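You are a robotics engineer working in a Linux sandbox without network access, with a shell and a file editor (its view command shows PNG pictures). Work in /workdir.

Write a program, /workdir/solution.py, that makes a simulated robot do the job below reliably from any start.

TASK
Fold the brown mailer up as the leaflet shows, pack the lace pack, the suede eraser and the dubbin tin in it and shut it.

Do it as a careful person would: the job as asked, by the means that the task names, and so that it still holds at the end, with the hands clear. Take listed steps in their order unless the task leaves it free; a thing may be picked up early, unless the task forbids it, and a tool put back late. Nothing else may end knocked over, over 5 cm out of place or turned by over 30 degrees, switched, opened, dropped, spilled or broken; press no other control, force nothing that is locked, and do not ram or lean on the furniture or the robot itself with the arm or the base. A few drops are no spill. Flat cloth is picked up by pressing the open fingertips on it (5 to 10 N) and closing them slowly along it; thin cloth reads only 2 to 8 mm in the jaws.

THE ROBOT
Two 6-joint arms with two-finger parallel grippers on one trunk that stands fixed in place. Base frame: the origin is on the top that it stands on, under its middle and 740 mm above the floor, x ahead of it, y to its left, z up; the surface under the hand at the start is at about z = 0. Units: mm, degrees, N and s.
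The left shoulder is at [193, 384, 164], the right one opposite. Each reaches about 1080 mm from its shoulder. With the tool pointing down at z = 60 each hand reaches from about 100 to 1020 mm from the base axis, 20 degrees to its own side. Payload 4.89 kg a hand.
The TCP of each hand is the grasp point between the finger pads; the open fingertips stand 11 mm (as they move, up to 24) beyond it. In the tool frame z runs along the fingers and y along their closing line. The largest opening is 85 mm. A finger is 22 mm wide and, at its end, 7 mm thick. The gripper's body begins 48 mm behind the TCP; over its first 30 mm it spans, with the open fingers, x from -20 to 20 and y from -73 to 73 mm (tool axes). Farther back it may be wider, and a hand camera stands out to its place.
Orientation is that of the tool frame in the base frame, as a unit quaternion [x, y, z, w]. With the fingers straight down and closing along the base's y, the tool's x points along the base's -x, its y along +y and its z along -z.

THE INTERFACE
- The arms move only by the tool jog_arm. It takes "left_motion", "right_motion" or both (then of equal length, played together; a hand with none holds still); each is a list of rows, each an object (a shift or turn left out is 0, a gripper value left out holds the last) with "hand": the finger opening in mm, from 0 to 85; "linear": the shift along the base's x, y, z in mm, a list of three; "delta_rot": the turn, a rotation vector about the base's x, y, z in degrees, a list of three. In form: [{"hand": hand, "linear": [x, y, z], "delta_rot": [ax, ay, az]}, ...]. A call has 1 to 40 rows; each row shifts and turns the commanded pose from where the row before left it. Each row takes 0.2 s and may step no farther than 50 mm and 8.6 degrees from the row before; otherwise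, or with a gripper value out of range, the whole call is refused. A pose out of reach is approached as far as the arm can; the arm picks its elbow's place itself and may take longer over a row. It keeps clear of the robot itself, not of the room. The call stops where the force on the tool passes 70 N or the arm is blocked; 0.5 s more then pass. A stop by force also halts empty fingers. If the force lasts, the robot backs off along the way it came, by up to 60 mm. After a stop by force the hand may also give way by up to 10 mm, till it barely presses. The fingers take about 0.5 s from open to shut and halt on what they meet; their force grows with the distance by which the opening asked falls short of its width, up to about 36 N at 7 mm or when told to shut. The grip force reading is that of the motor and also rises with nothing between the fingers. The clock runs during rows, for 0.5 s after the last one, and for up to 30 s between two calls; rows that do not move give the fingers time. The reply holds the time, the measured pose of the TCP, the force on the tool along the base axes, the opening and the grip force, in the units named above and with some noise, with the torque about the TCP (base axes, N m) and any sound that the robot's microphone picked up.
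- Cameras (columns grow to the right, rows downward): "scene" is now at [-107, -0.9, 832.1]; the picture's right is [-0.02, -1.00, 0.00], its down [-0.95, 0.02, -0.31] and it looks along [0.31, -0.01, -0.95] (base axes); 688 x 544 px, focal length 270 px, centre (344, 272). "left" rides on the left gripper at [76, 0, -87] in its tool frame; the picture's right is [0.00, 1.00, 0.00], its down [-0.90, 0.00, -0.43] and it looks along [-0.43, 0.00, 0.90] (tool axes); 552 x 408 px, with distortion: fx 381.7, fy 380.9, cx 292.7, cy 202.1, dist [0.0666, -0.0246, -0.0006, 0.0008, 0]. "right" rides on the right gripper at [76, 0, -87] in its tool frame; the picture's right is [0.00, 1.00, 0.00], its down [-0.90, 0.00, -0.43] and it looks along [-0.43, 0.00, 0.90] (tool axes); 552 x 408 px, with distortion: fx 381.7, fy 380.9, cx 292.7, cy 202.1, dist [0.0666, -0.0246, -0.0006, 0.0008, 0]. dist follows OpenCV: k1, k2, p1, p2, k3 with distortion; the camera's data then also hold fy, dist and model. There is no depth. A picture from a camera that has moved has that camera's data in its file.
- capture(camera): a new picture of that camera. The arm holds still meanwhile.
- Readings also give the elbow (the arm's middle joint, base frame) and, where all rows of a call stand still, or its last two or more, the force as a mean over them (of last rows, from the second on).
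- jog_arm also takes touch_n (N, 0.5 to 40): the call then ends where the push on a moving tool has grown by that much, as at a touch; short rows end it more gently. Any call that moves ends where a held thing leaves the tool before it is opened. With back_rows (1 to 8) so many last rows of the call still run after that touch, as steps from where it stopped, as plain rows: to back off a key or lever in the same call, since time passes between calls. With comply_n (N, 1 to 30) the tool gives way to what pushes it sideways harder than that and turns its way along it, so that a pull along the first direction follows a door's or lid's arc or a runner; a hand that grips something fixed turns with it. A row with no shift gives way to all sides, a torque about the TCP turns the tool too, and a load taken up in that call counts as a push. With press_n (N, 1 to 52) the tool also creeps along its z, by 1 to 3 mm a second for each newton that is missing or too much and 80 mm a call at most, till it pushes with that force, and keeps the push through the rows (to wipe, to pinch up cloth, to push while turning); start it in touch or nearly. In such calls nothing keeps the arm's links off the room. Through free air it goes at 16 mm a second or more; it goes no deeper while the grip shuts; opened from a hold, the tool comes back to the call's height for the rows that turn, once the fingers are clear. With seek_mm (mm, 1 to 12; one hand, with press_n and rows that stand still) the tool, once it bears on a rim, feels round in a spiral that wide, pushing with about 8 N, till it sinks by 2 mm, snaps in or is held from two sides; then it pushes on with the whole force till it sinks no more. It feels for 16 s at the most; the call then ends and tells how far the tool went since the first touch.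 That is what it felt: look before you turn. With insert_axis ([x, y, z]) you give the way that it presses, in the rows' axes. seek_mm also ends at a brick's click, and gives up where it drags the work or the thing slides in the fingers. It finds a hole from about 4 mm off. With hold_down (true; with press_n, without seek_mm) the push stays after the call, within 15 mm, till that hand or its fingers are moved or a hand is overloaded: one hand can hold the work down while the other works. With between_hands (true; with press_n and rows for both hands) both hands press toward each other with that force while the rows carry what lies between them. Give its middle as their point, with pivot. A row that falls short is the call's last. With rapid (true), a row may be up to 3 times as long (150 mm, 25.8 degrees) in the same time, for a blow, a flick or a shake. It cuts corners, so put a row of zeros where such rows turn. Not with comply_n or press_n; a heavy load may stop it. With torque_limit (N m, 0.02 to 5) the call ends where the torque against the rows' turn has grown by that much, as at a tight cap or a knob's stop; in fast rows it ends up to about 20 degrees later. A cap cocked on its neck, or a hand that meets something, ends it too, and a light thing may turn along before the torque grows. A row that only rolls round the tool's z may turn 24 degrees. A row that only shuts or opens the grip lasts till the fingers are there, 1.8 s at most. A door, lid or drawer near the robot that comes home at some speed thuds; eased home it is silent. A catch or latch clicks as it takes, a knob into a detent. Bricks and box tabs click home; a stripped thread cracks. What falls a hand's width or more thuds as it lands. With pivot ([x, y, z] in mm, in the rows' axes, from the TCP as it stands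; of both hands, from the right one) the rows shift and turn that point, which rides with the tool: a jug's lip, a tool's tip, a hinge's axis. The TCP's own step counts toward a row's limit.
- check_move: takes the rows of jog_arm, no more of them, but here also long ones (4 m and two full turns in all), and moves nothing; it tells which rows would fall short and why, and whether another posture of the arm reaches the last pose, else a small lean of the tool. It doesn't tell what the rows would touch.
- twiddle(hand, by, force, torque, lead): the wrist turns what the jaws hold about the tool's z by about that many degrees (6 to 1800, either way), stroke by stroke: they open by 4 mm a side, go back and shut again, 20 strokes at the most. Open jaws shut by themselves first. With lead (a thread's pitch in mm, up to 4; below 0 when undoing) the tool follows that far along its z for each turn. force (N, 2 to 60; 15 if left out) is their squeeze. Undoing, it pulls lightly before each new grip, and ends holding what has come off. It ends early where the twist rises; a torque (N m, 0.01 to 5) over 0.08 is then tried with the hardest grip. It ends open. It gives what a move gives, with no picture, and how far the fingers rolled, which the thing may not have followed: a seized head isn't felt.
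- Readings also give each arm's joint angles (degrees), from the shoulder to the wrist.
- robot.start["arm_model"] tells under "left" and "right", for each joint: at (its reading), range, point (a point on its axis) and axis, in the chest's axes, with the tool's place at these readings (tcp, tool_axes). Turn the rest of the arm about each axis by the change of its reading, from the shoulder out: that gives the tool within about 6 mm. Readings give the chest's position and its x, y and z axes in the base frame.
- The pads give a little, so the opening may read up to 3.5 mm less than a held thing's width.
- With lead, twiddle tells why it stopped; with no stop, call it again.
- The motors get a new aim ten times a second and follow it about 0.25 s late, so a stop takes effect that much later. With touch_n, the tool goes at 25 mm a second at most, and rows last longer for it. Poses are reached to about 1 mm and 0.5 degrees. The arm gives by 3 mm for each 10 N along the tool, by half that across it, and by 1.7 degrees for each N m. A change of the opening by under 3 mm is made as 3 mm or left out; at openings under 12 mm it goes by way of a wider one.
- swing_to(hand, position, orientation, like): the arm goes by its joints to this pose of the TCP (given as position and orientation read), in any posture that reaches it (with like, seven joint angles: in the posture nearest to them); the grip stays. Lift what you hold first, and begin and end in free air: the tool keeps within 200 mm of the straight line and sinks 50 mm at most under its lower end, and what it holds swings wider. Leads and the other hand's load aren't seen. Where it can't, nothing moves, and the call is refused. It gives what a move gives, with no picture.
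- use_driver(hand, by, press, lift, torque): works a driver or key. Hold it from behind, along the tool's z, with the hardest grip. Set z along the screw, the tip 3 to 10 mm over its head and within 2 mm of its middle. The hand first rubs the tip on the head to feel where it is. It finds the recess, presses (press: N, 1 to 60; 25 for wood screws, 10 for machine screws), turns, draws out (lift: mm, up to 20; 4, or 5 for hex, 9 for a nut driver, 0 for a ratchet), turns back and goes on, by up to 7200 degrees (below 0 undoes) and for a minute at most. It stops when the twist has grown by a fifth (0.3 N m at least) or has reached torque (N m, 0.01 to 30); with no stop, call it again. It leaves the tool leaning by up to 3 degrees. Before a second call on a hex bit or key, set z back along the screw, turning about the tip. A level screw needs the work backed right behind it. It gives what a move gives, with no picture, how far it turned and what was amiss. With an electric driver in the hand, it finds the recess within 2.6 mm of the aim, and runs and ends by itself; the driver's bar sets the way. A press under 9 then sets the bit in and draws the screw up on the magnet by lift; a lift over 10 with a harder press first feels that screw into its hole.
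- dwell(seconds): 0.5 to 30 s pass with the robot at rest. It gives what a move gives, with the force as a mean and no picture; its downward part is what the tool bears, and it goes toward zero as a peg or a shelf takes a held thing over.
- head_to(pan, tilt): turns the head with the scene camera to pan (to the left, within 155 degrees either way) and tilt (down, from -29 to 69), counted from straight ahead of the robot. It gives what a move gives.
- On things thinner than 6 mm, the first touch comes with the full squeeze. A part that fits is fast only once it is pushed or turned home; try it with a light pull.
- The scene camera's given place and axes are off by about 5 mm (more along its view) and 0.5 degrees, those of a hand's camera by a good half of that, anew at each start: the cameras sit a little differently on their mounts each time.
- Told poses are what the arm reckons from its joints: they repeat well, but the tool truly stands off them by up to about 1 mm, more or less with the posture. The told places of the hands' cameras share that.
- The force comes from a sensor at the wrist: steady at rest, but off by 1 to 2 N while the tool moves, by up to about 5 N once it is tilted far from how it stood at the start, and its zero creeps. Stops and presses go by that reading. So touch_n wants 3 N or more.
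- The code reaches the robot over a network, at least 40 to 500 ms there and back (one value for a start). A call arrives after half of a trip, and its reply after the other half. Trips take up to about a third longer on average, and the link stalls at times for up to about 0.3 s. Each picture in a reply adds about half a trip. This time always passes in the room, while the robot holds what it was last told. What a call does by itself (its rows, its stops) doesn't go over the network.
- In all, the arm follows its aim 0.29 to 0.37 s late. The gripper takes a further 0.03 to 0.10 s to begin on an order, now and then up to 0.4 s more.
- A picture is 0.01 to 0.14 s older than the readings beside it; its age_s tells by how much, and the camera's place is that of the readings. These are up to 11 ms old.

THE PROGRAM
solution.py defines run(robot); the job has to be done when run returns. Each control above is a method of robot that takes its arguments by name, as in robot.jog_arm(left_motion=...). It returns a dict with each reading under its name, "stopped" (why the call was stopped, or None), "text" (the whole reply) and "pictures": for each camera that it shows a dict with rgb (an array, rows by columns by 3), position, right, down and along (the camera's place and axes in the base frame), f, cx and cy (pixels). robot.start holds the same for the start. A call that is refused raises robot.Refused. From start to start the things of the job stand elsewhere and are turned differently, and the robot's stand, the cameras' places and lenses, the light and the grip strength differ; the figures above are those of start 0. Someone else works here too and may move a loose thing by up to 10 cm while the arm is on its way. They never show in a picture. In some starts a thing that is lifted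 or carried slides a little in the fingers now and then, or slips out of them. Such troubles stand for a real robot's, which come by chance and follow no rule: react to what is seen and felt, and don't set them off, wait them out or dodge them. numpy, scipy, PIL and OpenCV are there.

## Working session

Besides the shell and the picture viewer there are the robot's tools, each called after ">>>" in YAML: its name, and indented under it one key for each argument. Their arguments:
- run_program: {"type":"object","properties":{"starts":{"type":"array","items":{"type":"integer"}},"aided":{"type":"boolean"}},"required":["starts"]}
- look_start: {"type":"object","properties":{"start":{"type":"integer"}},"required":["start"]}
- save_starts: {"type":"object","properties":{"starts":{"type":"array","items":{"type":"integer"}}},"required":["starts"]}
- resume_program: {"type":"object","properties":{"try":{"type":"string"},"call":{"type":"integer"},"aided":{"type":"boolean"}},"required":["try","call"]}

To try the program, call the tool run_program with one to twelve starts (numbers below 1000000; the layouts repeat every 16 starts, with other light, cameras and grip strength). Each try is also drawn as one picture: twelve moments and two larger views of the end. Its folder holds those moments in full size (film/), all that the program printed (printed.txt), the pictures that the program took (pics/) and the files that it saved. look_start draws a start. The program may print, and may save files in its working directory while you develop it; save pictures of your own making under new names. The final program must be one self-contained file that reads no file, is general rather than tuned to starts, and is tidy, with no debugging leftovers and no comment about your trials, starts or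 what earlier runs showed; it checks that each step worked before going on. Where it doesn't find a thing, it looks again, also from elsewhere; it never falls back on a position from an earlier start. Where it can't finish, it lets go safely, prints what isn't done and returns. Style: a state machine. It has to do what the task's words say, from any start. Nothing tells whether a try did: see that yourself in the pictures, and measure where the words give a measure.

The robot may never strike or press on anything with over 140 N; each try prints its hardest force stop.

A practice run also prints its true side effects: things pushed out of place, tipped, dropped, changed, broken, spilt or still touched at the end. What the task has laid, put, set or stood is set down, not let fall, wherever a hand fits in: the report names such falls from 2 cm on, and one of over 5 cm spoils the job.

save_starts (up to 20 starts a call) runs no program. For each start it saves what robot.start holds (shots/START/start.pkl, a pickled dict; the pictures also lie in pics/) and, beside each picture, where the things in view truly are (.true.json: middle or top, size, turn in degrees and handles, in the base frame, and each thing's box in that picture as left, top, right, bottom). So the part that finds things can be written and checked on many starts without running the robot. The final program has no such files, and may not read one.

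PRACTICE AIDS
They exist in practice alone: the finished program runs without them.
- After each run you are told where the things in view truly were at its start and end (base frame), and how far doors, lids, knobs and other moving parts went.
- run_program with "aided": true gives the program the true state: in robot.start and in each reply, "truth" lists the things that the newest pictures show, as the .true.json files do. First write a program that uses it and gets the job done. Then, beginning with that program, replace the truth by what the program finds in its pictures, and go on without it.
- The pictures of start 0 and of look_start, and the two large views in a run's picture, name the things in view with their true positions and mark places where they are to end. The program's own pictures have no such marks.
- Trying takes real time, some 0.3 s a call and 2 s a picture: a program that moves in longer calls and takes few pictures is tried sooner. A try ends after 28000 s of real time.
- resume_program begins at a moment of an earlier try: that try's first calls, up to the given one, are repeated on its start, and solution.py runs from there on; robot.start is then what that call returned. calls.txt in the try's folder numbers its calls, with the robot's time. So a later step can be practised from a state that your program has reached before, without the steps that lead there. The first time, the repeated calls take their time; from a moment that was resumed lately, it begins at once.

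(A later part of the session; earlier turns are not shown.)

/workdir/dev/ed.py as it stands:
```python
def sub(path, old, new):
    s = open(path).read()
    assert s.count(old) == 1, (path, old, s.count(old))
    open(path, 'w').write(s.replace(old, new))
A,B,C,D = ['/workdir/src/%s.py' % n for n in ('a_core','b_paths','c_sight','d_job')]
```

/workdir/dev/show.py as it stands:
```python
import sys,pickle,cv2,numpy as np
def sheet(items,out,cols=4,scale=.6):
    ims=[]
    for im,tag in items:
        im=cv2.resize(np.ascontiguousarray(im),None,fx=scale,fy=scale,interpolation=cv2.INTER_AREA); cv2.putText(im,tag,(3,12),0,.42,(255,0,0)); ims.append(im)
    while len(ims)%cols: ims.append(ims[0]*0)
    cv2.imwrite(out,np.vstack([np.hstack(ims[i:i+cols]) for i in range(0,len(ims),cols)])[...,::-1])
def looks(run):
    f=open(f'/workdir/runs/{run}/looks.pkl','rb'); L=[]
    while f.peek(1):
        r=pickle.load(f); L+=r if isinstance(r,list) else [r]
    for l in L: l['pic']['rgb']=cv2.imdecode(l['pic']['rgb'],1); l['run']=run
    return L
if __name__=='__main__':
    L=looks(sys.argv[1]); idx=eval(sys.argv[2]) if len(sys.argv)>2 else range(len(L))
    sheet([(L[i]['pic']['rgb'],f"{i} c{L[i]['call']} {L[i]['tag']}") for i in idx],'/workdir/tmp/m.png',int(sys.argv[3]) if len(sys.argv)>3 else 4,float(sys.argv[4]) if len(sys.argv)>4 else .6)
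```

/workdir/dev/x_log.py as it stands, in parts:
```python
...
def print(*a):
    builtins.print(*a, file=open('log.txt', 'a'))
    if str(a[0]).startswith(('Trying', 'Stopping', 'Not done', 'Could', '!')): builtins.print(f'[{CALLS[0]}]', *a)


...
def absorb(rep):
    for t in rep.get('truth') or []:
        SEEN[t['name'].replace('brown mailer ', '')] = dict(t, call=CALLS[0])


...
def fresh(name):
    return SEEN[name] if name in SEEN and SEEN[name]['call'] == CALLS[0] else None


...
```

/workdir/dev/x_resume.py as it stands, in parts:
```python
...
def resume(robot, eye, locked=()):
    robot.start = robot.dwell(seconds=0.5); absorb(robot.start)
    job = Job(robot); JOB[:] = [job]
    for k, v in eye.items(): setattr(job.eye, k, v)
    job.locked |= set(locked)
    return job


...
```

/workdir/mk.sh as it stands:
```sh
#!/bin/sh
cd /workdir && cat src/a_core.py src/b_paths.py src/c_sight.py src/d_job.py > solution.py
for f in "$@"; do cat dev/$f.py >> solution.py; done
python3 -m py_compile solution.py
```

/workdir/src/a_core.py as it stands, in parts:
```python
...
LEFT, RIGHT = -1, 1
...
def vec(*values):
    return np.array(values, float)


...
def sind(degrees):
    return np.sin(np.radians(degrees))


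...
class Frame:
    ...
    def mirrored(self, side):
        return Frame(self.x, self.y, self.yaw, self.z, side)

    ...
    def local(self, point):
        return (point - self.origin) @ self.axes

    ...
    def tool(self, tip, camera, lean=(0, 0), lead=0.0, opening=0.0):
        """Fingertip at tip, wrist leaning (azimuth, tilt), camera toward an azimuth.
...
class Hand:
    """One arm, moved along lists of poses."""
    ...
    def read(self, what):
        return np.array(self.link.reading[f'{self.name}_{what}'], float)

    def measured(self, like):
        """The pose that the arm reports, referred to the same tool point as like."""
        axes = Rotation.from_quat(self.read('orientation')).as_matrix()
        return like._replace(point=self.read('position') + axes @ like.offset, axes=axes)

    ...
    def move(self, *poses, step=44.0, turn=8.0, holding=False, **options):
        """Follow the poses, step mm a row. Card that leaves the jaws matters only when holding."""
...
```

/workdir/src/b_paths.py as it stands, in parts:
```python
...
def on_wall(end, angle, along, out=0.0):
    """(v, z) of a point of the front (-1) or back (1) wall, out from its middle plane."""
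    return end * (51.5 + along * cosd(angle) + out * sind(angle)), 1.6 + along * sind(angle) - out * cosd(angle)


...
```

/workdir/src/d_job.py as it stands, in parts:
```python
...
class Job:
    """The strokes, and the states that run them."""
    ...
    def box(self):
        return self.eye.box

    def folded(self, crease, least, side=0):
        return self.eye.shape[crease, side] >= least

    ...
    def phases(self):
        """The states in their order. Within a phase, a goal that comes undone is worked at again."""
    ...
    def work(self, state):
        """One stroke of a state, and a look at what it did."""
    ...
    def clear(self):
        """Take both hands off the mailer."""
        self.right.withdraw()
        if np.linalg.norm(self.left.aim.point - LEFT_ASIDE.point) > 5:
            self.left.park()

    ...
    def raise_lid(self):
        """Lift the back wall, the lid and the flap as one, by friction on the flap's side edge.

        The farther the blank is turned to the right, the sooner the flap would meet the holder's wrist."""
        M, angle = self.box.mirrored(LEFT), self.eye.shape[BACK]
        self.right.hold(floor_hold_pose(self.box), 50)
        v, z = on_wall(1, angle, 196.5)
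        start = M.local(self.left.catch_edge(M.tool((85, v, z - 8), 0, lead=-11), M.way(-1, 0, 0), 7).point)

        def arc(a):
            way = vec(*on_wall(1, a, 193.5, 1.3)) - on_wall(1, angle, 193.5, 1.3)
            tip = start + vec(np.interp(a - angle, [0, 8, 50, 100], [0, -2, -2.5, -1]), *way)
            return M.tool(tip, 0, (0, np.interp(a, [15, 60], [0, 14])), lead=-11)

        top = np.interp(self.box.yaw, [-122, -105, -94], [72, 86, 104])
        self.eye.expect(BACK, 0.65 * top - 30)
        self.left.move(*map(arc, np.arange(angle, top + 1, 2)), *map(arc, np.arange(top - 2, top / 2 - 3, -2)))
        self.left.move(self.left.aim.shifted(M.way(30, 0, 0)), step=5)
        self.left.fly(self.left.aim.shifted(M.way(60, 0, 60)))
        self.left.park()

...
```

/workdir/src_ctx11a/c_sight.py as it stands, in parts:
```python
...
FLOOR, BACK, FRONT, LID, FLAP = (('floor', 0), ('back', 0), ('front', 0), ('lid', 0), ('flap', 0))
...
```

>>> run_program:
  starts: [221,210,220,218]
  aided: true

```text
start 221: the program ran to its end; ended at 165 s after 84 calls; force stops 0; side effects: kit box is still touched; picture: runs/066_start221/film.png
truly, at the start (base frame, mm): brown mailer middle [145.0, -105.0, 2.0], turned -70.0 degrees; lace pack middle [195.0, 245.0, 12.0], turned -86.0 degrees; brown mailer inside top [149.0, -104.0, 3.0], turned -70.0 degrees; suede eraser middle [139.0, 240.0, 12.0], turned -81.0 degrees; dubbin tin middle [72.0, 233.0, 13.0], turned -84.0 degrees; mailer leaflet middle [546.0, -118.0, 133.0], turned -82.0 degrees; door lever middle [664.0, 661.0, 281.0], turned to -0.0 degrees (shut 0.0, open 40.0); brown mailer tuck flap middle [389.0, -16.0, 2.0], turned to -0.0 degrees (shut 90.0, open 0.0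); brown mailer lid middle [311.0, -45.0, 2.0], turned to -0.0 degrees (shut 90.0, open 0.0); brown mailer right lid wing middle [346.0, -143.0, 2.0], turned to 0.0 degrees (shut 90.0, open 0.0); brown mailer left lid wing middle [273.0, 53.0, 2.0], turned to 0.0 degrees (shut 90.0, open 0.0); brown mailer back wall middle [229.0, -75.0, 2.0], turned to -0.0 degrees (shut 90.0, open 0.0); brown mailer right back ear middle [264.0, -176.0, 2.0], turned to 0.0 degrees (shut 90.0, open 0.0); orange t-shirt middle [351.0, 300.0, 30.0], its own corners (two of the hem, then the upper outer ends) [[274.0, 321.0, 2.0], [340.0, 271.0, 4.0], [339.0, 214.0, 1.0], [296.0, 389.0, 1.0]], the middle of its top edge [450.0, 275.0, 9.0], 18% lying open; brown mailer left back ear middle [190.0, 26.0, 2.0], turned to 0.0 degrees (shut 90.0, open 0.0); brown mailer right outer wall middle [188.0, -224.0, 2.0], turned to -0.0 degrees (shut 90.0, open 0.0)
truly, at the end (base frame, mm): brown mailer middle [148.0, -105.0, 2.0], turned -72.0 degrees; lace pack middle [195.0, 245.0, 12.0], turned -86.0 degrees; brown mailer inside top [152.0, -103.0, 3.0], turned -72.0 degrees; suede eraser middle [139.0, 240.0, 12.0], turned -81.0 degrees; dubbin tin middle [72.0, 233.0, 13.0], turned -84.0 degrees; brown mailer left lid wing middle [283.0, 48.0, 4.0], turned to -0.0 degrees (shut 90.0, open 0.0); brown mailer front wall middle [64.0, -132.0, 2.0], turned to 0.1 degrees (shut 90.0, open 0.0); brown mailer right outer wall middle [186.0, -225.0, 2.0], turned to 0.2 degrees (shut 90.0, open 0.0); brown mailer tuck flap middle [396.0, -26.0, 8.0], turned to 1.1 degrees (shut 90.0, open 0.0); brown mailer right front ear middle [97.0, -234.0, 2.0], turned to 0.1 degrees (shut 90.0, open 0.0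); brown mailer back wall middle [233.0, -78.0, 2.0], turned to 0.8 degrees (shut 90.0, open 0.0); brown mailer lid middle [316.0, -51.0, 5.0], turned to 1.3 degrees (shut 90.0, open 0.0); brown mailer right back ear middle [264.0, -181.0, 2.0], turned to 0.0 degrees (shut 90.0, open 0.0); brown mailer right wall top middle [199.0, -264.0, 2.0], turned to -0.0 degrees (shut 90.0, open 0.0); brown mailer left back ear middle [199.0, 25.0, 2.0], turned to -0.0 degrees (shut 90.0, open 0.0); brown mailer left front ear middle [32.0, -29.0, 2.0], turned to 0.0 degrees (shut 90.0, open 0.0)
truly, parts that move: door lever turns from 0 (shut) to 40 (open) degrees: -0 at the start, -0 to -0 on the way, -0 at the end; brown mailer tuck flap turns from 90 (shut) to 0 (open) degrees: -0 at the start, -0.2 to 4.8 on the way, 1.1 at the end; brown mailer lid turns from 90 (shut) to 0 (open) degrees: -0 at the start, -0 to 4.8 on the way, 1.3 at the end; brown mailer right lid wing turns from 90 (shut) to 0 (open) degrees: 0 at the start, 0 to 0 on the way, 0 at the end; brown mailer left lid wing turns from 90 (shut) to 0 (open) degrees: 0 at the start, 0 to 0 on the way, -0 at the end; brown mailer back wall turns from 90 (shut) to 0 (open) degrees: -0 at the start, -0 to 8.7 on the way, 0.8 at the end; brown mailer right back ear turns from 90 (shut) to 0 (open) degrees: 0 at the start, 0 to 0 on the way, 0 at the end; brown mailer left back ear turns from 90 (shut) to 0 (open) degrees: 0 at the start, 0 to 0 on the way, -0 at the end
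A      z0 0.79 z1 0.00 fz0 0.5 touch u72.9 z0.47 F[1.0, 7.4] u-0.3 z0.47 f1[7.4 0.  3.2] f2[ 5.1  0.3 -1.6] BW7.0 slip 0.1 
A      z0 0.77 z1 0.00 fz0 0.0 touch u70.5 z0.00 F[0.4, 6.5] u-0.1 z-0.07 f1[6.5 0.1 1. ] f2[ 6.6  0.8 -1.8] BW7.8 slip -4.0 
dz0    z0 0.57 z1 0.00 fz0 0.3 touch u76.6 z0.30 F[0.5, 0.4, 0.6, 0.4, 6.6] u-7.6 z0.22 f1[6.6 0.5 1. ] f2[ 7.3  0.7 -1.8] BW8.0 slip -5.1 
f9     z0 0.62 z1 0.00 fz0 0.3 touch u67.4 z0.58 F[1.3, 7.4, 9.4] u-0.6 z-0.01 f1[9.4 0.5 1. ] f2[ 8.5  2.1 -0.9] BW8.4 slip -5.7 
A      z0 0.81 z1 0.00 fz0 0.5 touch u65.3 z0.30 F[1.3, 7.6] u-0.1 z0.12 f1[7.6 0.3 0.4] f2[ 7.6  1.1 -1.7] BW8.4 slip -6.2 
dz0    z0 0.65 z1 0.00 fz0 0.2 touch u76.4 z0.00 F[0.6, 0.7, 1.0, 0.6, 0.5, 4.5] u-11.9 z0.54 f1[7.  0.2 0.9] f2[ 6.9 -1.5 -1.9] BW8.6 slip -6.3 
f5     z0 0.70 z1 0.00 fz0 0.2 touch u64.1 z-0.02 F[1.1, 3.9, 6.9] u-0.1 z-0.08 f1[ 6.9 -0.   0.2] f2[ 7.9 -0.5 -2.6] BW8.7 slip -6.8

start 210: the program ran to its end; ended at 209 s after 94 calls; force stops 0; side effects: kit box is still touched; picture: runs/066_start210/film.png
truly, at the start (base frame, mm): brown mailer middle [153.0, -85.0, 2.0], turned -69.0 degrees; lace pack middle [188.0, 237.0, 12.0], turned -96.0 degrees; brown mailer inside top [157.0, -83.0, 3.0], turned -69.0 degrees; suede eraser middle [132.0, 241.0, 12.0], turned -91.0 degrees; dubbin tin middle [65.0, 246.0, 13.0], turned -94.0 degrees; door lever middle [664.0, 661.0, 281.0], turned to -0.0 degrees (shut 0.0, open 40.0); mailer leaflet middle [582.0, -55.0, 133.0], turned -81.0 degrees; brown mailer tuck flap middle [396.0, 8.0, 2.0], turned to -0.0 degrees (shut 90.0, open 0.0); brown mailer lid middle [318.0, -22.0, 2.0], turned to -0.0 degrees (shut 90.0, open 0.0); brown mailer left lid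 wing middle [280.0, 75.0, 2.0], turned to 0.0 degrees (shut 90.0, open 0.0); orange t-shirt middle [351.0, 300.0, 30.0], its own corners (two of the hem, then the upper outer ends) [[274.0, 321.0, 2.0], [340.0, 271.0, 4.0], [339.0, 214.0, 1.0], [296.0, 389.0, 1.0]], the middle of its top edge [450.0, 275.0, 9.0], 18% lying open; brown mailer right lid wing middle [354.0, -120.0, 2.0], turned to 0.0 degrees (shut 90.0, open 0.0); door middle [664.0, 950.0, 259.0], turned to 0.0 degrees (shut 0.0, open 100.0); brown mailer back wall middle [236.0, -53.0, 2.0], turned to -0.0 degrees (shut 90.0, open 0.0); brown mailer left back ear middle [197.0, 47.0, 2.0], turned to 0.0 degrees (shut 90.0, open 0.0); brown mailer right back ear middle [273.0, -154.0, 2.0], turned to 0.0 degrees (shut 90.0, open 0.0)
truly, at the end (base frame, mm): brown mailer middle [156.0, -83.0, 2.0], turned -72.0 degrees; lace pack middle [188.0, 237.0, 12.0], turned -96.0 degrees; brown mailer inside top [160.0, -82.0, 3.0], turned -72.0 degrees; brown mailer left lid wing middle [290.0, 71.0, 2.0], turned to -0.0 degrees (shut 90.0, open 0.0); brown mailer front wall middle [72.0, -111.0, 2.0], turned to 0.1 degrees (shut 90.0, open 0.0); brown mailer right outer wall middle [195.0, -203.0, 2.0], turned to 0.2 degrees (shut 90.0, open 0.0); brown mailer tuck flap middle [403.0, -2.0, 3.0], turned to 0.5 degrees (shut 90.0, open 0.0); brown mailer right front ear middle [107.0, -213.0, 2.0], turned to 0.1 degrees (shut 90.0, open 0.0); brown mailer back wall middle [241.0, -56.0, 2.0], turned to 0.0 degrees (shut 90.0, open 0.0); brown mailer lid middle [324.0, -28.0, 2.0], turned to 0.4 degrees (shut 90.0, open 0.0); brown mailer right back ear middle [273.0, -159.0, 2.0], turned to 0.1 degrees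 (shut 90.0, open 0.0); brown mailer right wall top middle [208.0, -242.0, 2.0], turned to -0.0 degrees (shut 90.0, open 0.0); brown mailer left back ear middle [206.0, 46.0, 2.0], turned to -0.0 degrees (shut 90.0, open 0.0); brown mailer right inner wall middle [220.0, -280.0, 2.0], turned to -0.0 degrees (shut 90.0, open 0.0); brown mailer right lid wing middle [355.0, -128.0, 2.0], turned to 0.0 degrees (shut 90.0, open 0.0); orange t-shirt middle [351.0, 300.0, 30.0], its own corners (two of the hem, then the upper outer ends) [[274.0, 321.0, 2.0], [340.0, 271.0, 4.0], [339.0, 214.0, 1.0], [296.0, 389.0, 1.0]], the middle of its top edge [450.0, 275.0, 9.0], 18% lying open
truly, parts that move: door lever turns from 0 (shut) to 40 (open) degrees: -0 at the start, -0 to -0 on the way, -0 at the end; brown mailer tuck flap turns from 90 (shut) to 0 (open) degrees: -0 at the start, -0.2 to 0.8 on the way, 0.5 at the end; brown mailer lid turns from 90 (shut) to 0 (open) degrees: -0 at the start, -0 to 4.9 on the way, 0.4 at the end; brown mailer left lid wing turns from 90 (shut) to 0 (open) degrees: 0 at the start, 0 to 0 on the way, -0 at the end; brown mailer right lid wing turns from 90 (shut) to 0 (open) degrees: 0 at the start, 0 to 0 on the way, 0 at the end; door turns from 0 (shut) to 100 (open) degrees: 0 at the start, 0 to 0 on the way, 0 at the end; brown mailer back wall turns from 90 (shut) to 0 (open) degrees: -0 at the start, -0 to 7.7 on the way, 0 at the end; brown mailer left back ear turns from 90 (shut) to 0 (open) degrees: 0 at the start, 0 to 0 on the way, -0 at the end
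A      z0 0.32 z1 0.00 fz0 0.2 touch u71.9 z0.50 F[0.4, 6.3] u-0.4 z0.42 f1[ 6.3 -0.   0.1] f2[ 6.5  1.  -1.5] BW7.0 slip 0.2 
A      z0 0.12 z1 0.00 fz0 0.5 touch u69.3 z0.69 F[1.1, 6.9] u-0.2 z0.32 f1[6.9 1.3 1. ] f2[ 7.6  1.5 -1.3] BW7.0 slip -0.8 
dz0    z0 0.23 z1 -0.01 fz0 0.1 touch u80.7 z0.10 F[-0.5, -0.2, -0.5, 0.1, 0.4, 0.7] u-12.8 z0.01 f1[6.6 0.9 1.4] f2[ 7.5  1.8 -1.2] BW7.3 slip -2.2 
f9     z0 0.34 z1 0.00 fz0 0.0 touch u66.0 z-0.03 F[-0.0, 5.7, 8.8] u-0.8 z-0.21 f1[8.8 3.3 0.7] f2[6.4 4.3 0. ] BW7.5 slip -2.2 
A      z0 0.17 z1 0.00 fz0 0.0 touch u74.9 z0.10 F[0.5, 0.9, 0.1, 0.2, 0.5, 3.9] u-10.9 z-0.05 f1[ 6.8  0.5 -0.3] f2[ 7.8  1.2 -2.6] BW7.4 slip -1.4 
dz0    z0 0.13 z1 0.00 fz0 0.2 touch u73.9 z0.00 F[1.0, 0.9, 0.9, 0.3, 0.5, 2.8] u-11.1 z0.04 f1[8.  0.7 1.8] f2[7.7 2.6 0.2] BW7.4 slip -2.7 
f5     z0 0.09 z1 0.00 fz0 0.2 touch u67.5 z0.00 F[0.9, 1.3, 1.4, 1.5, 1.6, 4.4] u-5.9 z0.50 f1[4.4 1.5 0.4] f2[8.1 0.5 0.1] BW7.7 slip -2.3

start 220: the program ran to its end; ended at 179 s after 92 calls; force stops 0; side effects: kit box is still touched; picture: runs/066_start220/film.png
truly, at the start (base frame, mm): brown mailer middle [170.0, -10.0, 2.0], turned -122.0 degrees; lace pack middle [164.0, 280.0, 12.0], turned -87.0 degrees; brown mailer inside top [174.0, -12.0, 3.0], turned -122.0 degrees; suede eraser middle [108.0, 275.0, 12.0], turned -82.0 degrees; dubbin tin middle [40.0, 268.0, 13.0], turned -85.0 degrees; door lever middle [664.0, 661.0, 281.0], turned to -0.0 degrees (shut 0.0, open 40.0); mailer leaflet middle [597.0, -64.0, 133.0], turned -84.0 degrees; brown mailer left lid wing middle [374.0, -13.0, 2.0], turned to 0.0 degrees (shut 90.0, open 0.0); brown mailer left back ear middle [301.0, 36.0, 2.0], turned to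 0.0 degrees (shut 90.0, open 0.0); brown mailer left inner wall middle [279.0, 166.0, 2.0], turned to 0.0 degrees (shut 90.0, open 0.0); orange t-shirt middle [351.0, 300.0, 30.0], its own corners (two of the hem, then the upper outer ends) [[274.0, 321.0, 2.0], [340.0, 271.0, 4.0], [339.0, 214.0, 1.0], [296.0, 389.0, 1.0]], the middle of its top edge [450.0, 275.0, 9.0], 18% lying open; brown mailer left wall top middle [258.0, 132.0, 2.0], turned to 0.0 degrees (shut 90.0, open 0.0); brown mailer left outer wall middle [236.0, 97.0, 2.0], turned to -0.0 degrees (shut 90.0, open 0.0); brown mailer lid middle [320.0, -103.0, 2.0], turned to -0.0 degrees (shut 90.0, open 0.0); brown mailer tuck flap middle [391.0, -147.0, 2.0], turned to -0.0 degrees (shut 90.0, open 0.0); brown mailer back wall middle [246.0, -57.0, 2.0], turned to -0.0 degrees (shut 90.0, open 0.0)
truly, at the end (base frame, mm): brown mailer middle [170.0, -11.0, 2.0], turned -127.0 degrees; lace pack middle [164.0, 280.0, 12.0], turned -87.0 degrees; brown mailer inside top [173.0, -14.0, 3.0], turned -127.0 degrees; suede eraser middle [108.0, 275.0, 12.0], turned -82.0 degrees; dubbin tin middle [40.0, 268.0, 13.0], turned -85.0 degrees; brown mailer left lid wing middle [372.0, -34.0, 2.0], turned to 0.1 degrees (shut 90.0, open 0.0); brown mailer front wall middle [99.0, 43.0, 2.0], turned to 0.0 degrees (shut 90.0, open 0.0); brown mailer right outer wall middle [93.0, -111.0, 2.0], turned to 0.0 degrees (shut 90.0, open 0.0); brown mailer back wall middle [241.0, -65.0, 2.0], turned to 0.1 degrees (shut 90.0, open 0.0); brown mailer right front ear middle [35.0, -44.0, 2.0], turned to 0.1 degrees (shut 90.0, open 0.0); brown mailer tuck flap middle [377.0, -169.0, 2.0], turned to 0.3 degrees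 (shut 90.0, open 0.0); brown mailer right back ear middle [174.0, -150.0, 2.0], turned to 0.0 degrees (shut 90.0, open 0.0); brown mailer lid middle [310.0, -118.0, 2.0], turned to -0.1 degrees (shut 90.0, open 0.0); brown mailer right wall top middle [69.0, -144.0, 2.0], turned to -0.0 degrees (shut 90.0, open 0.0); brown mailer left back ear middle [305.0, 21.0, 2.0], turned to 0.0 degrees (shut 90.0, open 0.0); brown mailer left outer wall middle [246.0, 89.0, 2.0], turned to 0.1 degrees (shut 90.0, open 0.0)
truly, parts that move: door lever turns from 0 (shut) to 40 (open) degrees: -0 at the start, -0 to -0 on the way, -0 at the end; brown mailer left lid wing turns from 90 (shut) to 0 (open) degrees: 0 at the start, 0 to 0.1 on the way, 0.1 at the end; brown mailer left back ear turns from 90 (shut) to 0 (open) degrees: 0 at the start, 0 to 0 on the way, 0 at the end; brown mailer left inner wall turns from 90 (shut) to 0 (open) degrees: 0 at the start, 0 to 0 on the way, 0 at the end; brown mailer left wall top turns from 90 (shut) to 0 (open) degrees: 0 at the start, 0 to 0 on the way, 0 at the end; brown mailer left outer wall turns from 90 (shut) to 0 (open) degrees: -0 at the start, -0 to 0.1 on the way, 0.1 at the end; brown mailer lid turns from 90 (shut) to 0 (open) degrees: -0 at the start, -0.3 to 4.5 on the way, -0.1 at the end; brown mailer tuck flap turns from 90 (shut) to 0 (open) degrees: -0 at the start, -0 to 0.8 on the way, 0.3 at the end
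A      z0 0.29 z1 -0.01 fz0 0.1 touch u73.5 z0.69 F[0.8, 7.2] u-0.7 z0.71 f1[ 7.2 -0.8 -0.1] f2[ 5.9  0.4 -1.3] BW6.9 slip 0.9 
A      z0 0.38 z1 -0.05 fz0 0.0 touch u71.5 z0.05 F[0.8, 6.7] u-0.4 z-0.04 f1[ 6.7 -0.8 -0.1] f2[ 6.6  0.7 -1.6] BW7.4 slip -1.8 
dz0    z0 0.31 z1 0.00 fz0 0.2 touch u77.8 z0.10 F[-0.0, 0.7, 0.4, 0.8, 4.4, 6.1] u-8.3 z0.23 f1[ 6.1  1.1 -0.2] f2[ 6.5  1.2 -1.4] BW7.2 slip -1.2 
f9     z0 0.08 z1 0.00 fz0 0.3 touch u66.8 z0.58 F[0.6, 2.7, 3.3, 3.1, 3.4, 3.3] u-12.1 z0.06 f1[3.3 2.1 0. ] f2[ 0.3  0.1 -0.8] BW0.2 slip 34.0 FAIL
A      z0 0.20 z1 -0.01 fz0 0.2 touch u62.1 z0.49 F[0.6, 0.4, 0.5, 0.5, 1.2, 3.4] u-13.2 z0.47 f1[ 3.1  1.5 -0.4] f2[-0.1 -0.3 -0.4] BW0.1 slip 33.5 FAIL
dz0    z0 0.20 z1 -0.01 fz0 0.2 touch u70.3 z0.19 F[0.1, 0.1, 0.3, 0.4, 0.5, 0.5] u-14.1 z0.00 f1[ 0.2 -0.5 -0.6] f2[-0.2 -0.5 -0.5] BW0.1 slip 33.4 FAIL
f5     z0 0.29 z1 0.00 fz0 0.1 touch u61.2 z0.60 F[0.5, 0.8, 0.4, 0.3, 0.2, 0.2] u-10.5 z0.40 f1[ 0.5 -0.4 -0.4] f2[ 0.2 -0.2 -0.5] BW0.1 slip 33.7 FAIL

start 218: the program ran to its end; ended at 192 s after 82 calls; force stops 0; side effects: kit box is still touched; picture: runs/066_start218/film.png
truly, at the start (base frame, mm): brown mailer middle [101.0, -147.0, 2.0], turned -99.0 degrees; lace pack middle [164.0, 253.0, 12.0], turned -97.0 degrees; brown mailer inside top [105.0, -148.0, 3.0], turned -99.0 degrees; suede eraser middle [109.0, 258.0, 12.0], turned -92.0 degrees; dubbin tin middle [41.0, 264.0, 13.0], turned -95.0 degrees; mailer leaflet middle [597.0, -6.0, 133.0], turned -84.0 degrees; orange t-shirt middle [351.0, 300.0, 30.0], its own corners (two of the hem, then the upper outer ends) [[274.0, 321.0, 2.0], [340.0, 271.0, 4.0], [339.0, 214.0, 1.0], [296.0, 389.0, 1.0]], the middle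 of its top edge [450.0, 275.0, 9.0], 18% lying open; brown mailer left lid wing middle [291.0, -73.0, 2.0], turned to 0.0 degrees (shut 90.0, open 0.0); brown mailer left back ear middle [205.0, -55.0, 2.0], turned to 0.0 degrees (shut 90.0, open 0.0); brown mailer tuck flap middle [358.0, -189.0, 2.0], turned to -0.0 degrees (shut 90.0, open 0.0); brown mailer lid middle [275.0, -176.0, 2.0], turned to -0.0 degrees (shut 90.0, open 0.0); brown mailer left inner wall middle [134.0, 57.0, 2.0], turned to 0.0 degrees (shut 90.0, open 0.0); brown mailer left wall top middle [128.0, 17.0, 2.0], turned to 0.0 degrees (shut 90.0, open 0.0); brown mailer left outer wall middle [121.0, -23.0, 2.0], turned to -0.0 degrees (shut 90.0, open 0.0); brown mailer back wall middle [189.0, -162.0, 2.0], turned to -0.0 degrees (shut 90.0, open 0.0)
truly, at the end (base frame, mm): brown mailer middle [103.0, -147.0, 2.0], turned -103.0 degrees; lace pack middle [164.0, 253.0, 12.0], turned -97.0 degrees; brown mailer inside top [107.0, -148.0, 3.0], turned -103.0 degrees; suede eraser middle [109.0, 258.0, 12.0], turned -92.0 degrees; dubbin tin middle [41.0, 264.0, 13.0], turned -95.0 degrees; brown mailer left lid wing middle [298.0, -84.0, 2.0], turned to -0.0 degrees (shut 90.0, open 0.0); brown mailer front wall middle [17.0, -128.0, 2.0], turned to 0.1 degrees (shut 90.0, open 0.0); brown mailer right outer wall middle [75.0, -270.0, 2.0], turned to 0.2 degrees (shut 90.0, open 0.0); brown mailer tuck flap middle [357.0, -205.0, 3.0], turned to 0.6 degrees (shut 90.0, open 0.0); brown mailer right front ear middle [-6.0, -233.0, 2.0], turned to 0.1 degrees (shut 90.0, open 0.0); brown mailer back wall middle [190.0, -167.0, 2.0], turned to -0.0 degrees (shut 90.0, open 0.0); brown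 mailer lid middle [275.0, -186.0, 2.0], turned to 0.4 degrees (shut 90.0, open 0.0); brown mailer right back ear middle [165.0, -272.0, 2.0], turned to 0.1 degrees (shut 90.0, open 0.0); brown mailer right wall top middle [66.0, -310.0, 2.0], turned to -0.0 degrees (shut 90.0, open 0.0); brown mailer left back ear middle [213.0, -62.0, 2.0], turned to -0.0 degrees (shut 90.0, open 0.0); brown mailer left front ear middle [42.0, -23.0, 2.0], turned to 0.0 degrees (shut 90.0, open 0.0)
truly, parts that move: brown mailer left lid wing turns from 90 (shut) to 0 (open) degrees: 0 at the start, 0 to 0 on the way, -0 at the end; brown mailer left back ear turns from 90 (shut) to 0 (open) degrees: 0 at the start, 0 to 0 on the way, -0 at the end; brown mailer tuck flap turns from 90 (shut) to 0 (open) degrees: -0 at the start, -0.1 to 0.9 on the way, 0.6 at the end; brown mailer lid turns from 90 (shut) to 0 (open) degrees: -0 at the start, -0 to 4.8 on the way, 0.4 at the end; brown mailer left inner wall turns from 90 (shut) to 0 (open) degrees: 0 at the start, 0 to 0 on the way, 0 at the end; brown mailer left wall top turns from 90 (shut) to 0 (open) degrees: 0 at the start, 0 to 0 on the way, 0 at the end; brown mailer left outer wall turns from 90 (shut) to 0 (open) degrees: -0 at the start, -0 to -0 on the way, 0 at the end; brown mailer back wall turns from 90 (shut) to 0 (open) degrees: -0 at the start, -0 to 7.5 on the way, -0 at the end
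A      z0 -0.09 z1 -0.00 fz0 0.4 touch u72.8 z0.40 F[0.4, 5.9, 6.2] u-0.4 z0.52 f1[6.2 0.1 1. ] f2[ 5.9 -0.1 -1.2] BW6.9 slip 0.9 
A      z0 0.13 z1 0.10 fz0 0.4 touch u70.5 z0.18 F[1.2, 6.5] u-0.1 z-0.21 f1[ 6.5  0.2 -0.2] f2[ 5.8  0.6 -1.8] BW7.3 slip -1.4 
dz0    z0 -0.11 z1 0.10 fz0 0.2 touch u68.8 z0.10 F[0.7, 6.4] u-0.2 z0.04 f1[6.4 0.2 0.8] f2[ 6.3  1.  -1. ] BW7.4 slip -1.5 
f9     z0 -0.07 z1 0.00 fz0 0.4 touch u66.6 z0.50 F[1.4, 6.3, 6.8, 8.0] u-1.6 z-0.06 f1[8.  0.7 0.3] f2[ 7.   2.2 -1.1] BW7.3 slip -1.4 
A      z0 0.10 z1 0.00 fz0 -0.1 touch u62.8 z0.69 F[1.3, 6.4] u-0.7 z0.42 f1[6.4 0.6 0.3] f2[5.8 2.  0.3] BW7.4 slip -1.6 
dz0    z0 0.20 z1 0.00 fz0 0.2 touch u73.3 z-0.30 F[0.4, 0.4, 0.3, 0.3, 0.3, 0.6] u-12.4 z-0.18 f1[6.8 0.2 0.7] f2[ 6.8  2.3 -0.9] BW7.2 slip -2.1 
f5     z0 -0.30 z1 0.10 fz0 0.2 touch u62.3 z1.30 F[-0.1, 0.2, 3.9, 6.4] u-2.6 z0.22 f1[6.4 0.7 0.8] f2[ 6.4  0.9 -1.2] BW7.5 slip -2.0
```

```bash
cd /workdir; cat dev/eyeof.py; python3 dev/eyeof.py 065_start221 40 > dev/eye221.py; cut -c1-300 dev/eye221.py; cat > dev/t31.py <<'EOF'


def tr(name):
    t = fresh(name); return t['now'] if t else np.nan

def run(robot):
    job = resume(robot, EYE, LOCKED); job.eye.expected = {}
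    M, L, R = job.box.mirrored(LEFT), job.left, job.right
    L.aim = L.measured(M.tool((85, 248, 0), 0, lead=-11))
    absorb(robot.capture(camera='left'))
    start = M.local(L.aim.point); angle = 0
    def arc(a):
        way = vec(*on_wall(1, a, 193.5, 1.3)) - on_wall(1, angle, 193.5, 1.3)
        tip = start + vec(np.interp(a - angle, [0, 8, 50, 100], [0, -2, -2.5, -1]), *way)
        return M.tool(tip, 0, (0, np.interp(a, [15, 60], [0, 14])), lead=-11)
    def log(a):
        b, l, f = tr('back wall'), tr('lid'), tr('tuck flap'); t = fresh('brown mailer')
        h = 75.5 * sind(b) + 99.5 * sind(b + l) + 21.5 * sind(b + l + f); p = M.local(L.measured(L.aim).point)
        builtins.print(a, 'tip', p, 'F', L.read('wrist_force') @ M.axes, 'RF', R.read('wrist_force') @ M.axes, f'BW{b:.1f} L{l:.1f} F{f:.1f} slip{p[2] - start[2] - h:.1f}', t and (t['centre'], t['yaw'], t.get('tilt')))
    log(0)
    for a in range(0, 60, 6):
        L.move(*map(arc, [a + 2, a + 4, a + 6])); log(a + 6)
EOF
./mk.sh x_log x_resume eye221 t31
```

```text
"""python3 dev/eyeof.py RUN CALL -> prints 'EYE = ...; LOCKED = ...' as the eye stood after the look at CALL (taken from the next record)"""
import sys; sys.path.insert(0,'/workdir/dev')
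from show import looks
import numpy as np
L=looks(sys.argv[1]); c=int(sys.argv[2])
l=next(l for l in L if l['call']>c); l0=[l for l in L if l['call']<=c][-1]; e=l['eye']
r=lambda d:{a:round(float(b),2) for a,b in d.items()}
print(f"\n\nEYE = dict(found=True, tint=np.array({[round(float(t),4) for t in e['tint']]}), shape={r(e['shape'])}, rest={r(e['rest'])}, expected={{}}, settled={l0['eye']['settled'] or 'set()'})")
print(f"LOCKED = {l0['locked'] or 'set()'}")


EYE = dict(found=True, tint=np.array([0.1278, 0.2552]), shape={'x': 143.71, 'y': -104.47, 'yaw': -70.29, ('floor', 0): 0.0, ('back', 0): -1.5, ('front', 0): -0.17, ('lid', 0): 0.22, ('flap', 0): 0.03, ('back ear', -1): 0.34, ('front ear', -1): -0.07, ('wing', -1): 0.72, ('outer', -1): -0.06, ('top',
LOCKED = set()
```

>>> resume_program:
  try: "065_start221"
  call: 27
  aided: true

```text
start 221: the program ran to its end; ended at 74 s after 12 calls; force stops 0; side effects: kit box is still touched; picture: runs/067_start221/film.png
truly, at the start (base frame, mm): brown mailer middle [145.0, -105.0, 2.0], turned -70.0 degrees; lace pack middle [195.0, 245.0, 12.0], turned -86.0 degrees; brown mailer inside top [149.0, -104.0, 3.0], turned -70.0 degrees; suede eraser middle [139.0, 240.0, 12.0], turned -81.0 degrees; dubbin tin middle [72.0, 233.0, 13.0], turned -84.0 degrees; mailer leaflet middle [546.0, -118.0, 133.0], turned -82.0 degrees; door lever middle [664.0, 661.0, 281.0], turned to -0.0 degrees (shut 0.0, open 40.0); brown mailer tuck flap middle [389.0, -16.0, 2.0], turned to -0.0 degrees (shut 90.0, open 0.0); brown mailer lid middle [311.0, -45.0, 2.0], turned to -0.0 degrees (shut 90.0, open 0.0); brown mailer right lid wing middle [346.0, -143.0, 2.0], turned to 0.0 degrees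 (shut 90.0, open 0.0); brown mailer left lid wing middle [273.0, 53.0, 2.0], turned to 0.0 degrees (shut 90.0, open 0.0); brown mailer back wall middle [229.0, -75.0, 2.0], turned to -0.0 degrees (shut 90.0, open 0.0); brown mailer right back ear middle [264.0, -176.0, 2.0], turned to 0.0 degrees (shut 90.0, open 0.0); orange t-shirt middle [351.0, 300.0, 30.0], its own corners (two of the hem, then the upper outer ends) [[274.0, 321.0, 2.0], [340.0, 271.0, 4.0], [339.0, 214.0, 1.0], [296.0, 389.0, 1.0]], the middle of its top edge [450.0, 275.0, 9.0], 18% lying open; brown mailer left back ear middle [190.0, 26.0, 2.0], turned to 0.0 degrees (shut 90.0, open 0.0); brown mailer right outer wall middle [188.0, -224.0, 2.0], turned to -0.0 degrees (shut 90.0, open 0.0)
truly, at the end (base frame, mm): brown mailer middle [145.0, -105.0, 2.0], turned -70.0 degrees; lace pack middle [195.0, 245.0, 12.0], turned -86.0 degrees; brown mailer inside top [149.0, -104.0, 3.0], turned -70.0 degrees; suede eraser middle [139.0, 240.0, 12.0], turned -81.0 degrees; dubbin tin middle [72.0, 233.0, 13.0], turned -84.0 degrees; brown mailer front wall middle [62.0, -135.0, 2.0], turned to 0.1 degrees (shut 90.0, open 0.0); brown mailer right outer wall middle [188.0, -224.0, 2.0], turned to 0.1 degrees (shut 90.0, open 0.0); brown mailer right front ear middle [100.0, -236.0, 2.0], turned to 0.1 degrees (shut 90.0, open 0.0); brown mailer back wall middle [229.0, -75.0, 2.0], turned to 0.9 degrees (shut 90.0, open 0.0); brown mailer right back ear middle [264.0, -177.0, 2.0], turned to 0.0 degrees (shut 90.0, open 0.0); brown mailer right wall top middle [202.0, -262.0, 2.0], turned to -0.0 degrees (shut 90.0, open 0.0); brown mailer left outer wall middle [103.0, 13.0, 2.0], turned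 to 0.0 degrees (shut 90.0, open 0.0); brown mailer left front ear middle [27.0, -33.0, 2.0], turned to 0.0 degrees (shut 90.0, open 0.0); brown mailer right inner wall middle [215.0, -300.0, 2.0], turned to -0.0 degrees (shut 90.0, open 0.0); brown mailer left back ear middle [191.0, 26.0, 2.0], turned to -0.0 degrees (shut 90.0, open 0.0); brown mailer left lid wing middle [275.0, 52.0, 2.0], turned to -0.1 degrees (shut 90.0, open 0.0)
truly, parts that move: door lever turns from 0 (shut) to 40 (open) degrees: -0 at the start, -0 to -0 on the way, -0 at the end; brown mailer tuck flap turns from 90 (shut) to 0 (open) degrees: -0 at the start, -0 to 0.1 on the way, 0.1 at the end; brown mailer lid turns from 90 (shut) to 0 (open) degrees: -0 at the start, -1.3 to 7.7 on the way, -1.3 at the end; brown mailer right lid wing turns from 90 (shut) to 0 (open) degrees: 0 at the start, 0 to 0 on the way, 0 at the end; brown mailer left lid wing turns from 90 (shut) to 0 (open) degrees: 0 at the start, -0.1 to 0 on the way, -0.1 at the end; brown mailer back wall turns from 90 (shut) to 0 (open) degrees: -0 at the start, -0 to 12.5 on the way, 0.9 at the end; brown mailer right back ear turns from 90 (shut) to 0 (open) degrees: 0 at the start, 0 to 0 on the way, 0 at the end; brown mailer left back ear turns from 90 (shut) to 0 (open) degrees: 0 at the start, 0 to 0 on the way, -0 at the end
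0 tip [ 72.9 246.3   1.5] F [6.2 0.6 0.9] RF [-3.4 -2.5 48.4] BW-0.0 L-0.0 F0.0 slip0.0 ([145.0, -105.0, 2.0], -70.0, 0)
6 tip [ 71.9 245.8  20.5] F [ 5.5  0.3 -1.1] RF [-4.6 -0.2 49.6] BW4.2 L2.3 F0.0 slip-0.2 ([145.0, -105.0, 2.0], -70.0, 0)
12 tip [ 71.4 242.8  40. ] F [ 5.1  0.6 -1.1] RF [-4.7 -0.2 49.4] BW8.0 L5.4 F0.0 slip-0.0 ([145.0, -105.0, 2.0], -70.0, 0)
18 tip [ 71.  237.7  59.6] F [ 4.7 -0.9 -1.9] RF [-4.9 -0.2 49.6] BW12.5 L7.7 F0.0 slip0.0 ([146.0, -105.0, 2.0], -70.0, 0)
24 tip [ 69.1 230.6  79.9] F [ 0.1 -0.1 -0.3] RF [-4.8 -0.3 49.5] BW0.9 L-1.3 F0.1 slip78.1 ([146.0, -105.0, 2.0], -70.0, 0)
30 tip [ 68.8 221.1  97.6] F [ 0.2 -0.  -0.5] RF [-4.8 -0.5 49.7] BW0.9 L-1.3 F0.1 slip95.7 ([146.0, -105.0, 2.0], -70.0, 0)
36 tip [ 68.6 210.3 115.2] F [ 0.6 -0.1  0.1] RF [-5.  -0.4 49.6] BW0.9 L-1.3 F0.1 slip113.3 ([146.0, -105.0, 2.0], -70.0, 0)
42 tip [ 69.  198.1 130.1] F [ 0.2 -0.   0.2] RF [-4.8 -0.3 49.4] BW0.9 L-1.3 Fnan slipnan ([146.0, -105.0, 2.0], -70.0, 0)
48 tip [ 69.  183.9 145.5] F [ 0.5 -0.3  0.1] RF [-5.1 -0.4 49.5] BW0.9 Lnan Fnan slipnan ([146.0, -105.0, 2.0], -70.0, 0)
54 tip [ 69.1 168.2 158. ] F [ 0.9 -0.4  0.3] RF [-4.8 -0.3 49.6] BW0.9 Lnan Fnan slipnan ([146.0, -105.0, 2.0], -70.0, 0)
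60 tip [ 69.5 151.3 168.8] F [ 0.8 -0.1  0.4] RF [-4.6 -0.2 49.4] BW0.9 Lnan Fnan slipnan ([145.0, -105.0, 2.0], -70.0, 0)
```

```bash
cd /workdir
sed -i 's/\[0, 8, 50, 100\], \[0, -2, -2.5, -1\]/[0, 8, 25, 50, 100], [0, -2.5, -5, -5, -2]/; s/for a in range(0, 60, 6):/for a in range(0, 104, 8):/; s/\[a + 2, a + 4, a + 6\])); log(a + 6)/[a + 2, a + 4, a + 6, a + 8])); log(a + 8)/' dev/t31.py
cat >> dev/t31.py <<'EOF'
    for a in range(104, 50, -18):
        L.move(*map(arc, range(a - 2, a - 19, -2))); log(a - 18)
EOF
./mk.sh x_log x_resume eye221 t31
```

```text
(no output)
```

>>> resume_program:
  try: "065_start221"
  call: 27
  aided: true

```text
start 221: the program ran to its end; ended at 88 s after 18 calls; force stops 0; side effects: kit box is still touched; picture: runs/068_start221/film.png
truly, at the start (base frame, mm): brown mailer middle [145.0, -105.0, 2.0], turned -70.0 degrees; lace pack middle [195.0, 245.0, 12.0], turned -86.0 degrees; brown mailer inside top [149.0, -104.0, 3.0], turned -70.0 degrees; suede eraser middle [139.0, 240.0, 12.0], turned -81.0 degrees; dubbin tin middle [72.0, 233.0, 13.0], turned -84.0 degrees; mailer leaflet middle [546.0, -118.0, 133.0], turned -82.0 degrees; door lever middle [664.0, 661.0, 281.0], turned to -0.0 degrees (shut 0.0, open 40.0); brown mailer tuck flap middle [389.0, -16.0, 2.0], turned to -0.0 degrees (shut 90.0, open 0.0); brown mailer lid middle [311.0, -45.0, 2.0], turned to -0.0 degrees (shut 90.0, open 0.0); brown mailer right lid wing middle [346.0, -143.0, 2.0], turned to 0.0 degrees (shut 90.0, open 0.0); brown mailer left lid wing middle [273.0, 53.0, 2.0], turned to 0.0 degrees (shut 90.0, open 0.0); brown mailer back wall middle [229.0, -75.0, 2.0], turned to -0.0 degrees (shut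 90.0, open 0.0); brown mailer right back ear middle [264.0, -176.0, 2.0], turned to 0.0 degrees (shut 90.0, open 0.0); orange t-shirt middle [351.0, 300.0, 30.0], its own corners (two of the hem, then the upper outer ends) [[274.0, 321.0, 2.0], [340.0, 271.0, 4.0], [339.0, 214.0, 1.0], [296.0, 389.0, 1.0]], the middle of its top edge [450.0, 275.0, 9.0], 18% lying open; brown mailer left back ear middle [190.0, 26.0, 2.0], turned to 0.0 degrees (shut 90.0, open 0.0); brown mailer right outer wall middle [188.0, -224.0, 2.0], turned to -0.0 degrees (shut 90.0, open 0.0)
truly, at the end (base frame, mm): brown mailer middle [146.0, -105.0, 2.0], turned -71.0 degrees; lace pack middle [195.0, 245.0, 12.0], turned -86.0 degrees; brown mailer inside top [150.0, -104.0, 3.0], turned -71.0 degrees; suede eraser middle [139.0, 240.0, 12.0], turned -81.0 degrees; dubbin tin middle [72.0, 233.0, 13.0], turned -84.0 degrees; brown mailer front wall middle [62.0, -135.0, 2.0], turned to 0.1 degrees (shut 90.0, open 0.0); brown mailer right outer wall middle [188.0, -224.0, 2.0], turned to 0.2 degrees (shut 90.0, open 0.0); brown mailer back wall middle [226.0, -77.0, 18.0], turned to 26.3 degrees (shut 90.0, open 0.0); brown mailer right front ear middle [99.0, -236.0, 2.0], turned to 0.1 degrees (shut 90.0, open 0.0); brown mailer left lid wing middle [265.0, 47.0, 56.0], turned to -0.0 degrees (shut 90.0, open 0.0); brown mailer right back ear middle [261.0, -179.0, 17.0], turned to 0.0 degrees (shut 90.0, open 0.0); brown mailer tuck flap middle [372.0, -26.0, 93.0], turned to 0.1 degrees (shut 90.0, open 0.0); brown mailer right wall top middle [201.0, -263.0, 2.0], turned to -0.0 degrees (shut 90.0, open 0.0); brown mailer lid middle [301.0, -51.0, 57.0], turned to -0.5 degrees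 (shut 90.0, open 0.0); brown mailer left outer wall middle [104.0, 14.0, 2.0], turned to 0.0 degrees (shut 90.0, open 0.0); brown mailer left front ear middle [28.0, -32.0, 2.0], turned to 0.0 degrees (shut 90.0, open 0.0)
truly, parts that move: door lever turns from 0 (shut) to 40 (open) degrees: -0 at the start, -0 to -0 on the way, -0 at the end; brown mailer tuck flap turns from 90 (shut) to 0 (open) degrees: -0 at the start, -0 to 0.1 on the way, 0.1 at the end; brown mailer lid turns from 90 (shut) to 0 (open) degrees: -0 at the start, -0.5 to 10.5 on the way, -0.5 at the end; brown mailer right lid wing turns from 90 (shut) to 0 (open) degrees: 0 at the start, 0 to 0 on the way, 0 at the end; brown mailer left lid wing turns from 90 (shut) to 0 (open) degrees: 0 at the start, 0 to 0 on the way, -0 at the end; brown mailer back wall turns from 90 (shut) to 0 (open) degrees: -0 at the start, -0 to 80.8 on the way, 26.3 at the end; brown mailer right back ear turns from 90 (shut) to 0 (open) degrees: 0 at the start, 0 to 0 on the way, 0 at the end; brown mailer left back ear turns from 90 (shut) to 0 (open) degrees: 0 at the start, 0 to 0 on the way, -0 at the end
0 tip [ 72.9 246.3   1.5] F [6.2 0.6 0.9] RF [-3.4 -2.5 48.4] BW-0.0 L-0.0 F0.0 slip0.0 ([145.0, -105.0, 2.0], -70.0, 0)
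8 tip [ 71.3 245.2  26.9] F [ 6.4  2.1 -1. ] RF [-4.8 -0.  49.6] BW5.4 L3.4 F0.0 slip-0.2 ([146.0, -105.0, 2.0], -70.0, 0)
16 tip [ 69.9 239.8  53.5] F [ 6.9  1.5 -1.1] RF [-5.5  0.2 49.9] BW11.0 L7.2 F0.0 slip-0.2 ([146.0, -105.0, 2.0], -71.0, 0)
24 tip [ 68.8 230.7  78.5] F [ 7.5  1.2 -1.3] RF [-5.8  0.2 49.9] BW17.0 L10.3 F0.0 slip-0.5 ([146.0, -105.0, 2.0], -71.0, 0)
32 tip [ 68.7 218.3 102.5] F [ 6.4  1.2 -1.2] RF [-6.1 -0.1 49.8] BW24.9 L10.5 F0.0 slip-0.9 ([146.0, -106.0, 2.0], -71.0, 0)
40 tip [ 68.3 202.4 124.4] F [ 6.6 -0.1 -1.9] RF [-5.9 -0.2 49.7] BW32.8 L10.5 F0.1 slip-0.9 ([146.0, -106.0, 2.0], -71.0, 0)
48 tip [ 68.5 184.3 144.1] F [ 6.6  1.2 -0.1] RF [-6.1 -0.2 49.9] BW40.8 L10.5 F0.1 slip-1.1 ([146.0, -106.0, 2.0], -71.0, 0)
56 tip [ 68.5 163.3 160.9] F [ 7.1  0.5 -1.5] RF [-5.9 -0.4 50. ] BW48.7 L10.5 F0.1 slip-1.2 ([146.0, -106.0, 2.0], -71.0, 0)
64 tip [ 68.7 140.1 174.4] F [7.1 1.4 0.4] RF [-5.9 -0.4 49.9] BW56.6 L10.5 F0.1 slip-1.5 ([146.0, -106.0, 2.0], -71.0, 0)
72 tip [ 69.1 115.2 185. ] F [ 4.1  0.4 -1. ] RF [-6.1 -0.2 50. ] BW64.9 L10.0 F0.1 slip-1.7 ([146.0, -106.0, 2.0], -71.0, 0)
80 tip [ 69.2  88.4 191.9] F [ 3.7  0.9 -0.2] RF [-6.1 -0.3 49.8] BW72.9 L9.8 F0.1 slip-1.8 ([146.0, -106.0, 2.0], -71.0, 0)
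88 tip [ 69.1  62.2 195.3] F [4.5 1.  0.8] RF [-5.8 -0.4 49.7] BW80.8 L9.3 F0.1 slip-1.7 ([146.0, -105.0, 2.0], -71.0, 0)
96 tip [ 68.7  34.  195.1] F [ 1.  -0.3  0.7] RF [-5.8 -0.1 49.9] BW26.3 L-0.5 Fnan slipnan ([146.0, -105.0, 2.0], -71.0, 0)
104 tip [ 69.6   7.5 190. ] F [ 0.9 -0.3  0.4] RF [-5.7 -0.1 49.8] BW26.3 L-0.5 Fnan slipnan ([146.0, -105.0, 2.0], -71.0, 0)
86 tip [ 68.5  67.8 195.3] F [ 0.7 -0.9  0.5] RF [-5.4 -0.3 49.6] BW26.3 L-0.5 Fnan slipnan ([146.0, -105.0, 2.0], -71.0, 0)
68 tip [ 67.  126.9 181.2] F [ 0.8 -0.7  0.7] RF [-5.5 -0.6 49.6] BW26.3 Lnan Fnan slipnan ([146.0, -105.0, 2.0], -71.0, 0)
50 tip [ 66.5 178.8 149.5] F [ 0.7 -0.7  0.8] RF [-5.1 -0.5 49.4] BW26.3 L-0.5 F0.1 slip61.9 ([146.0, -105.0, 2.0], -71.0, 0)
```

```bash
cd /workdir; cat > /tmp/e3.py <<'EOF'
exec(open('/workdir/dev/ed.py').read())
sub(D, "np.interp(a - angle, [0, 8, 50, 100], [0, -2, -2.5, -1])", "np.interp(a - angle, [0, 8, 25, 100], [0, -2.5, -4.5, -5.5])")
sub(D, '''        The farther the blank is turned to the right, the sooner the flap would meet the holder's wrist."""''',
'''        The finger feeds inward as it rises, because the blank creeps away under its push.
        The farther the blank is turned to the right, the sooner the flap would meet the holder's wrist."""''')
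EOF
python3 /tmp/e3.py; cat > dev/t32.py <<'EOF'


def run(robot):
    job = Job(robot); JOB[:] = [job]; L = job.left; out = []
    def jog(rows, **o):
        s = Hand.jog(L, rows, **o)
        if len(rows) > 15 and not o and L.read('wrist_force') @ L.read('wrist_force') > 4: out.append((L.read('wrist_force') @ job.box.mirrored(LEFT).axes))
        return s
    L.jog = jog
    for phase in job.phases()[:4]:
        while True:
            waiting = [s for s in phase if not s.reached() and s.aim != 'fold the back wall']
            if not waiting: break
            job.work(waiting[0])
            if 'lid' in waiting[0].aim: builtins.print(waiting[0].aim[:5], f"BW {job.eye.shape[BACK]:.0f} yaw {job.box.yaw:.0f}", *out); out.clear()
        if job.folded('back', 27): break
EOF
./mk.sh x_log t32
```

```text
(no output)
```

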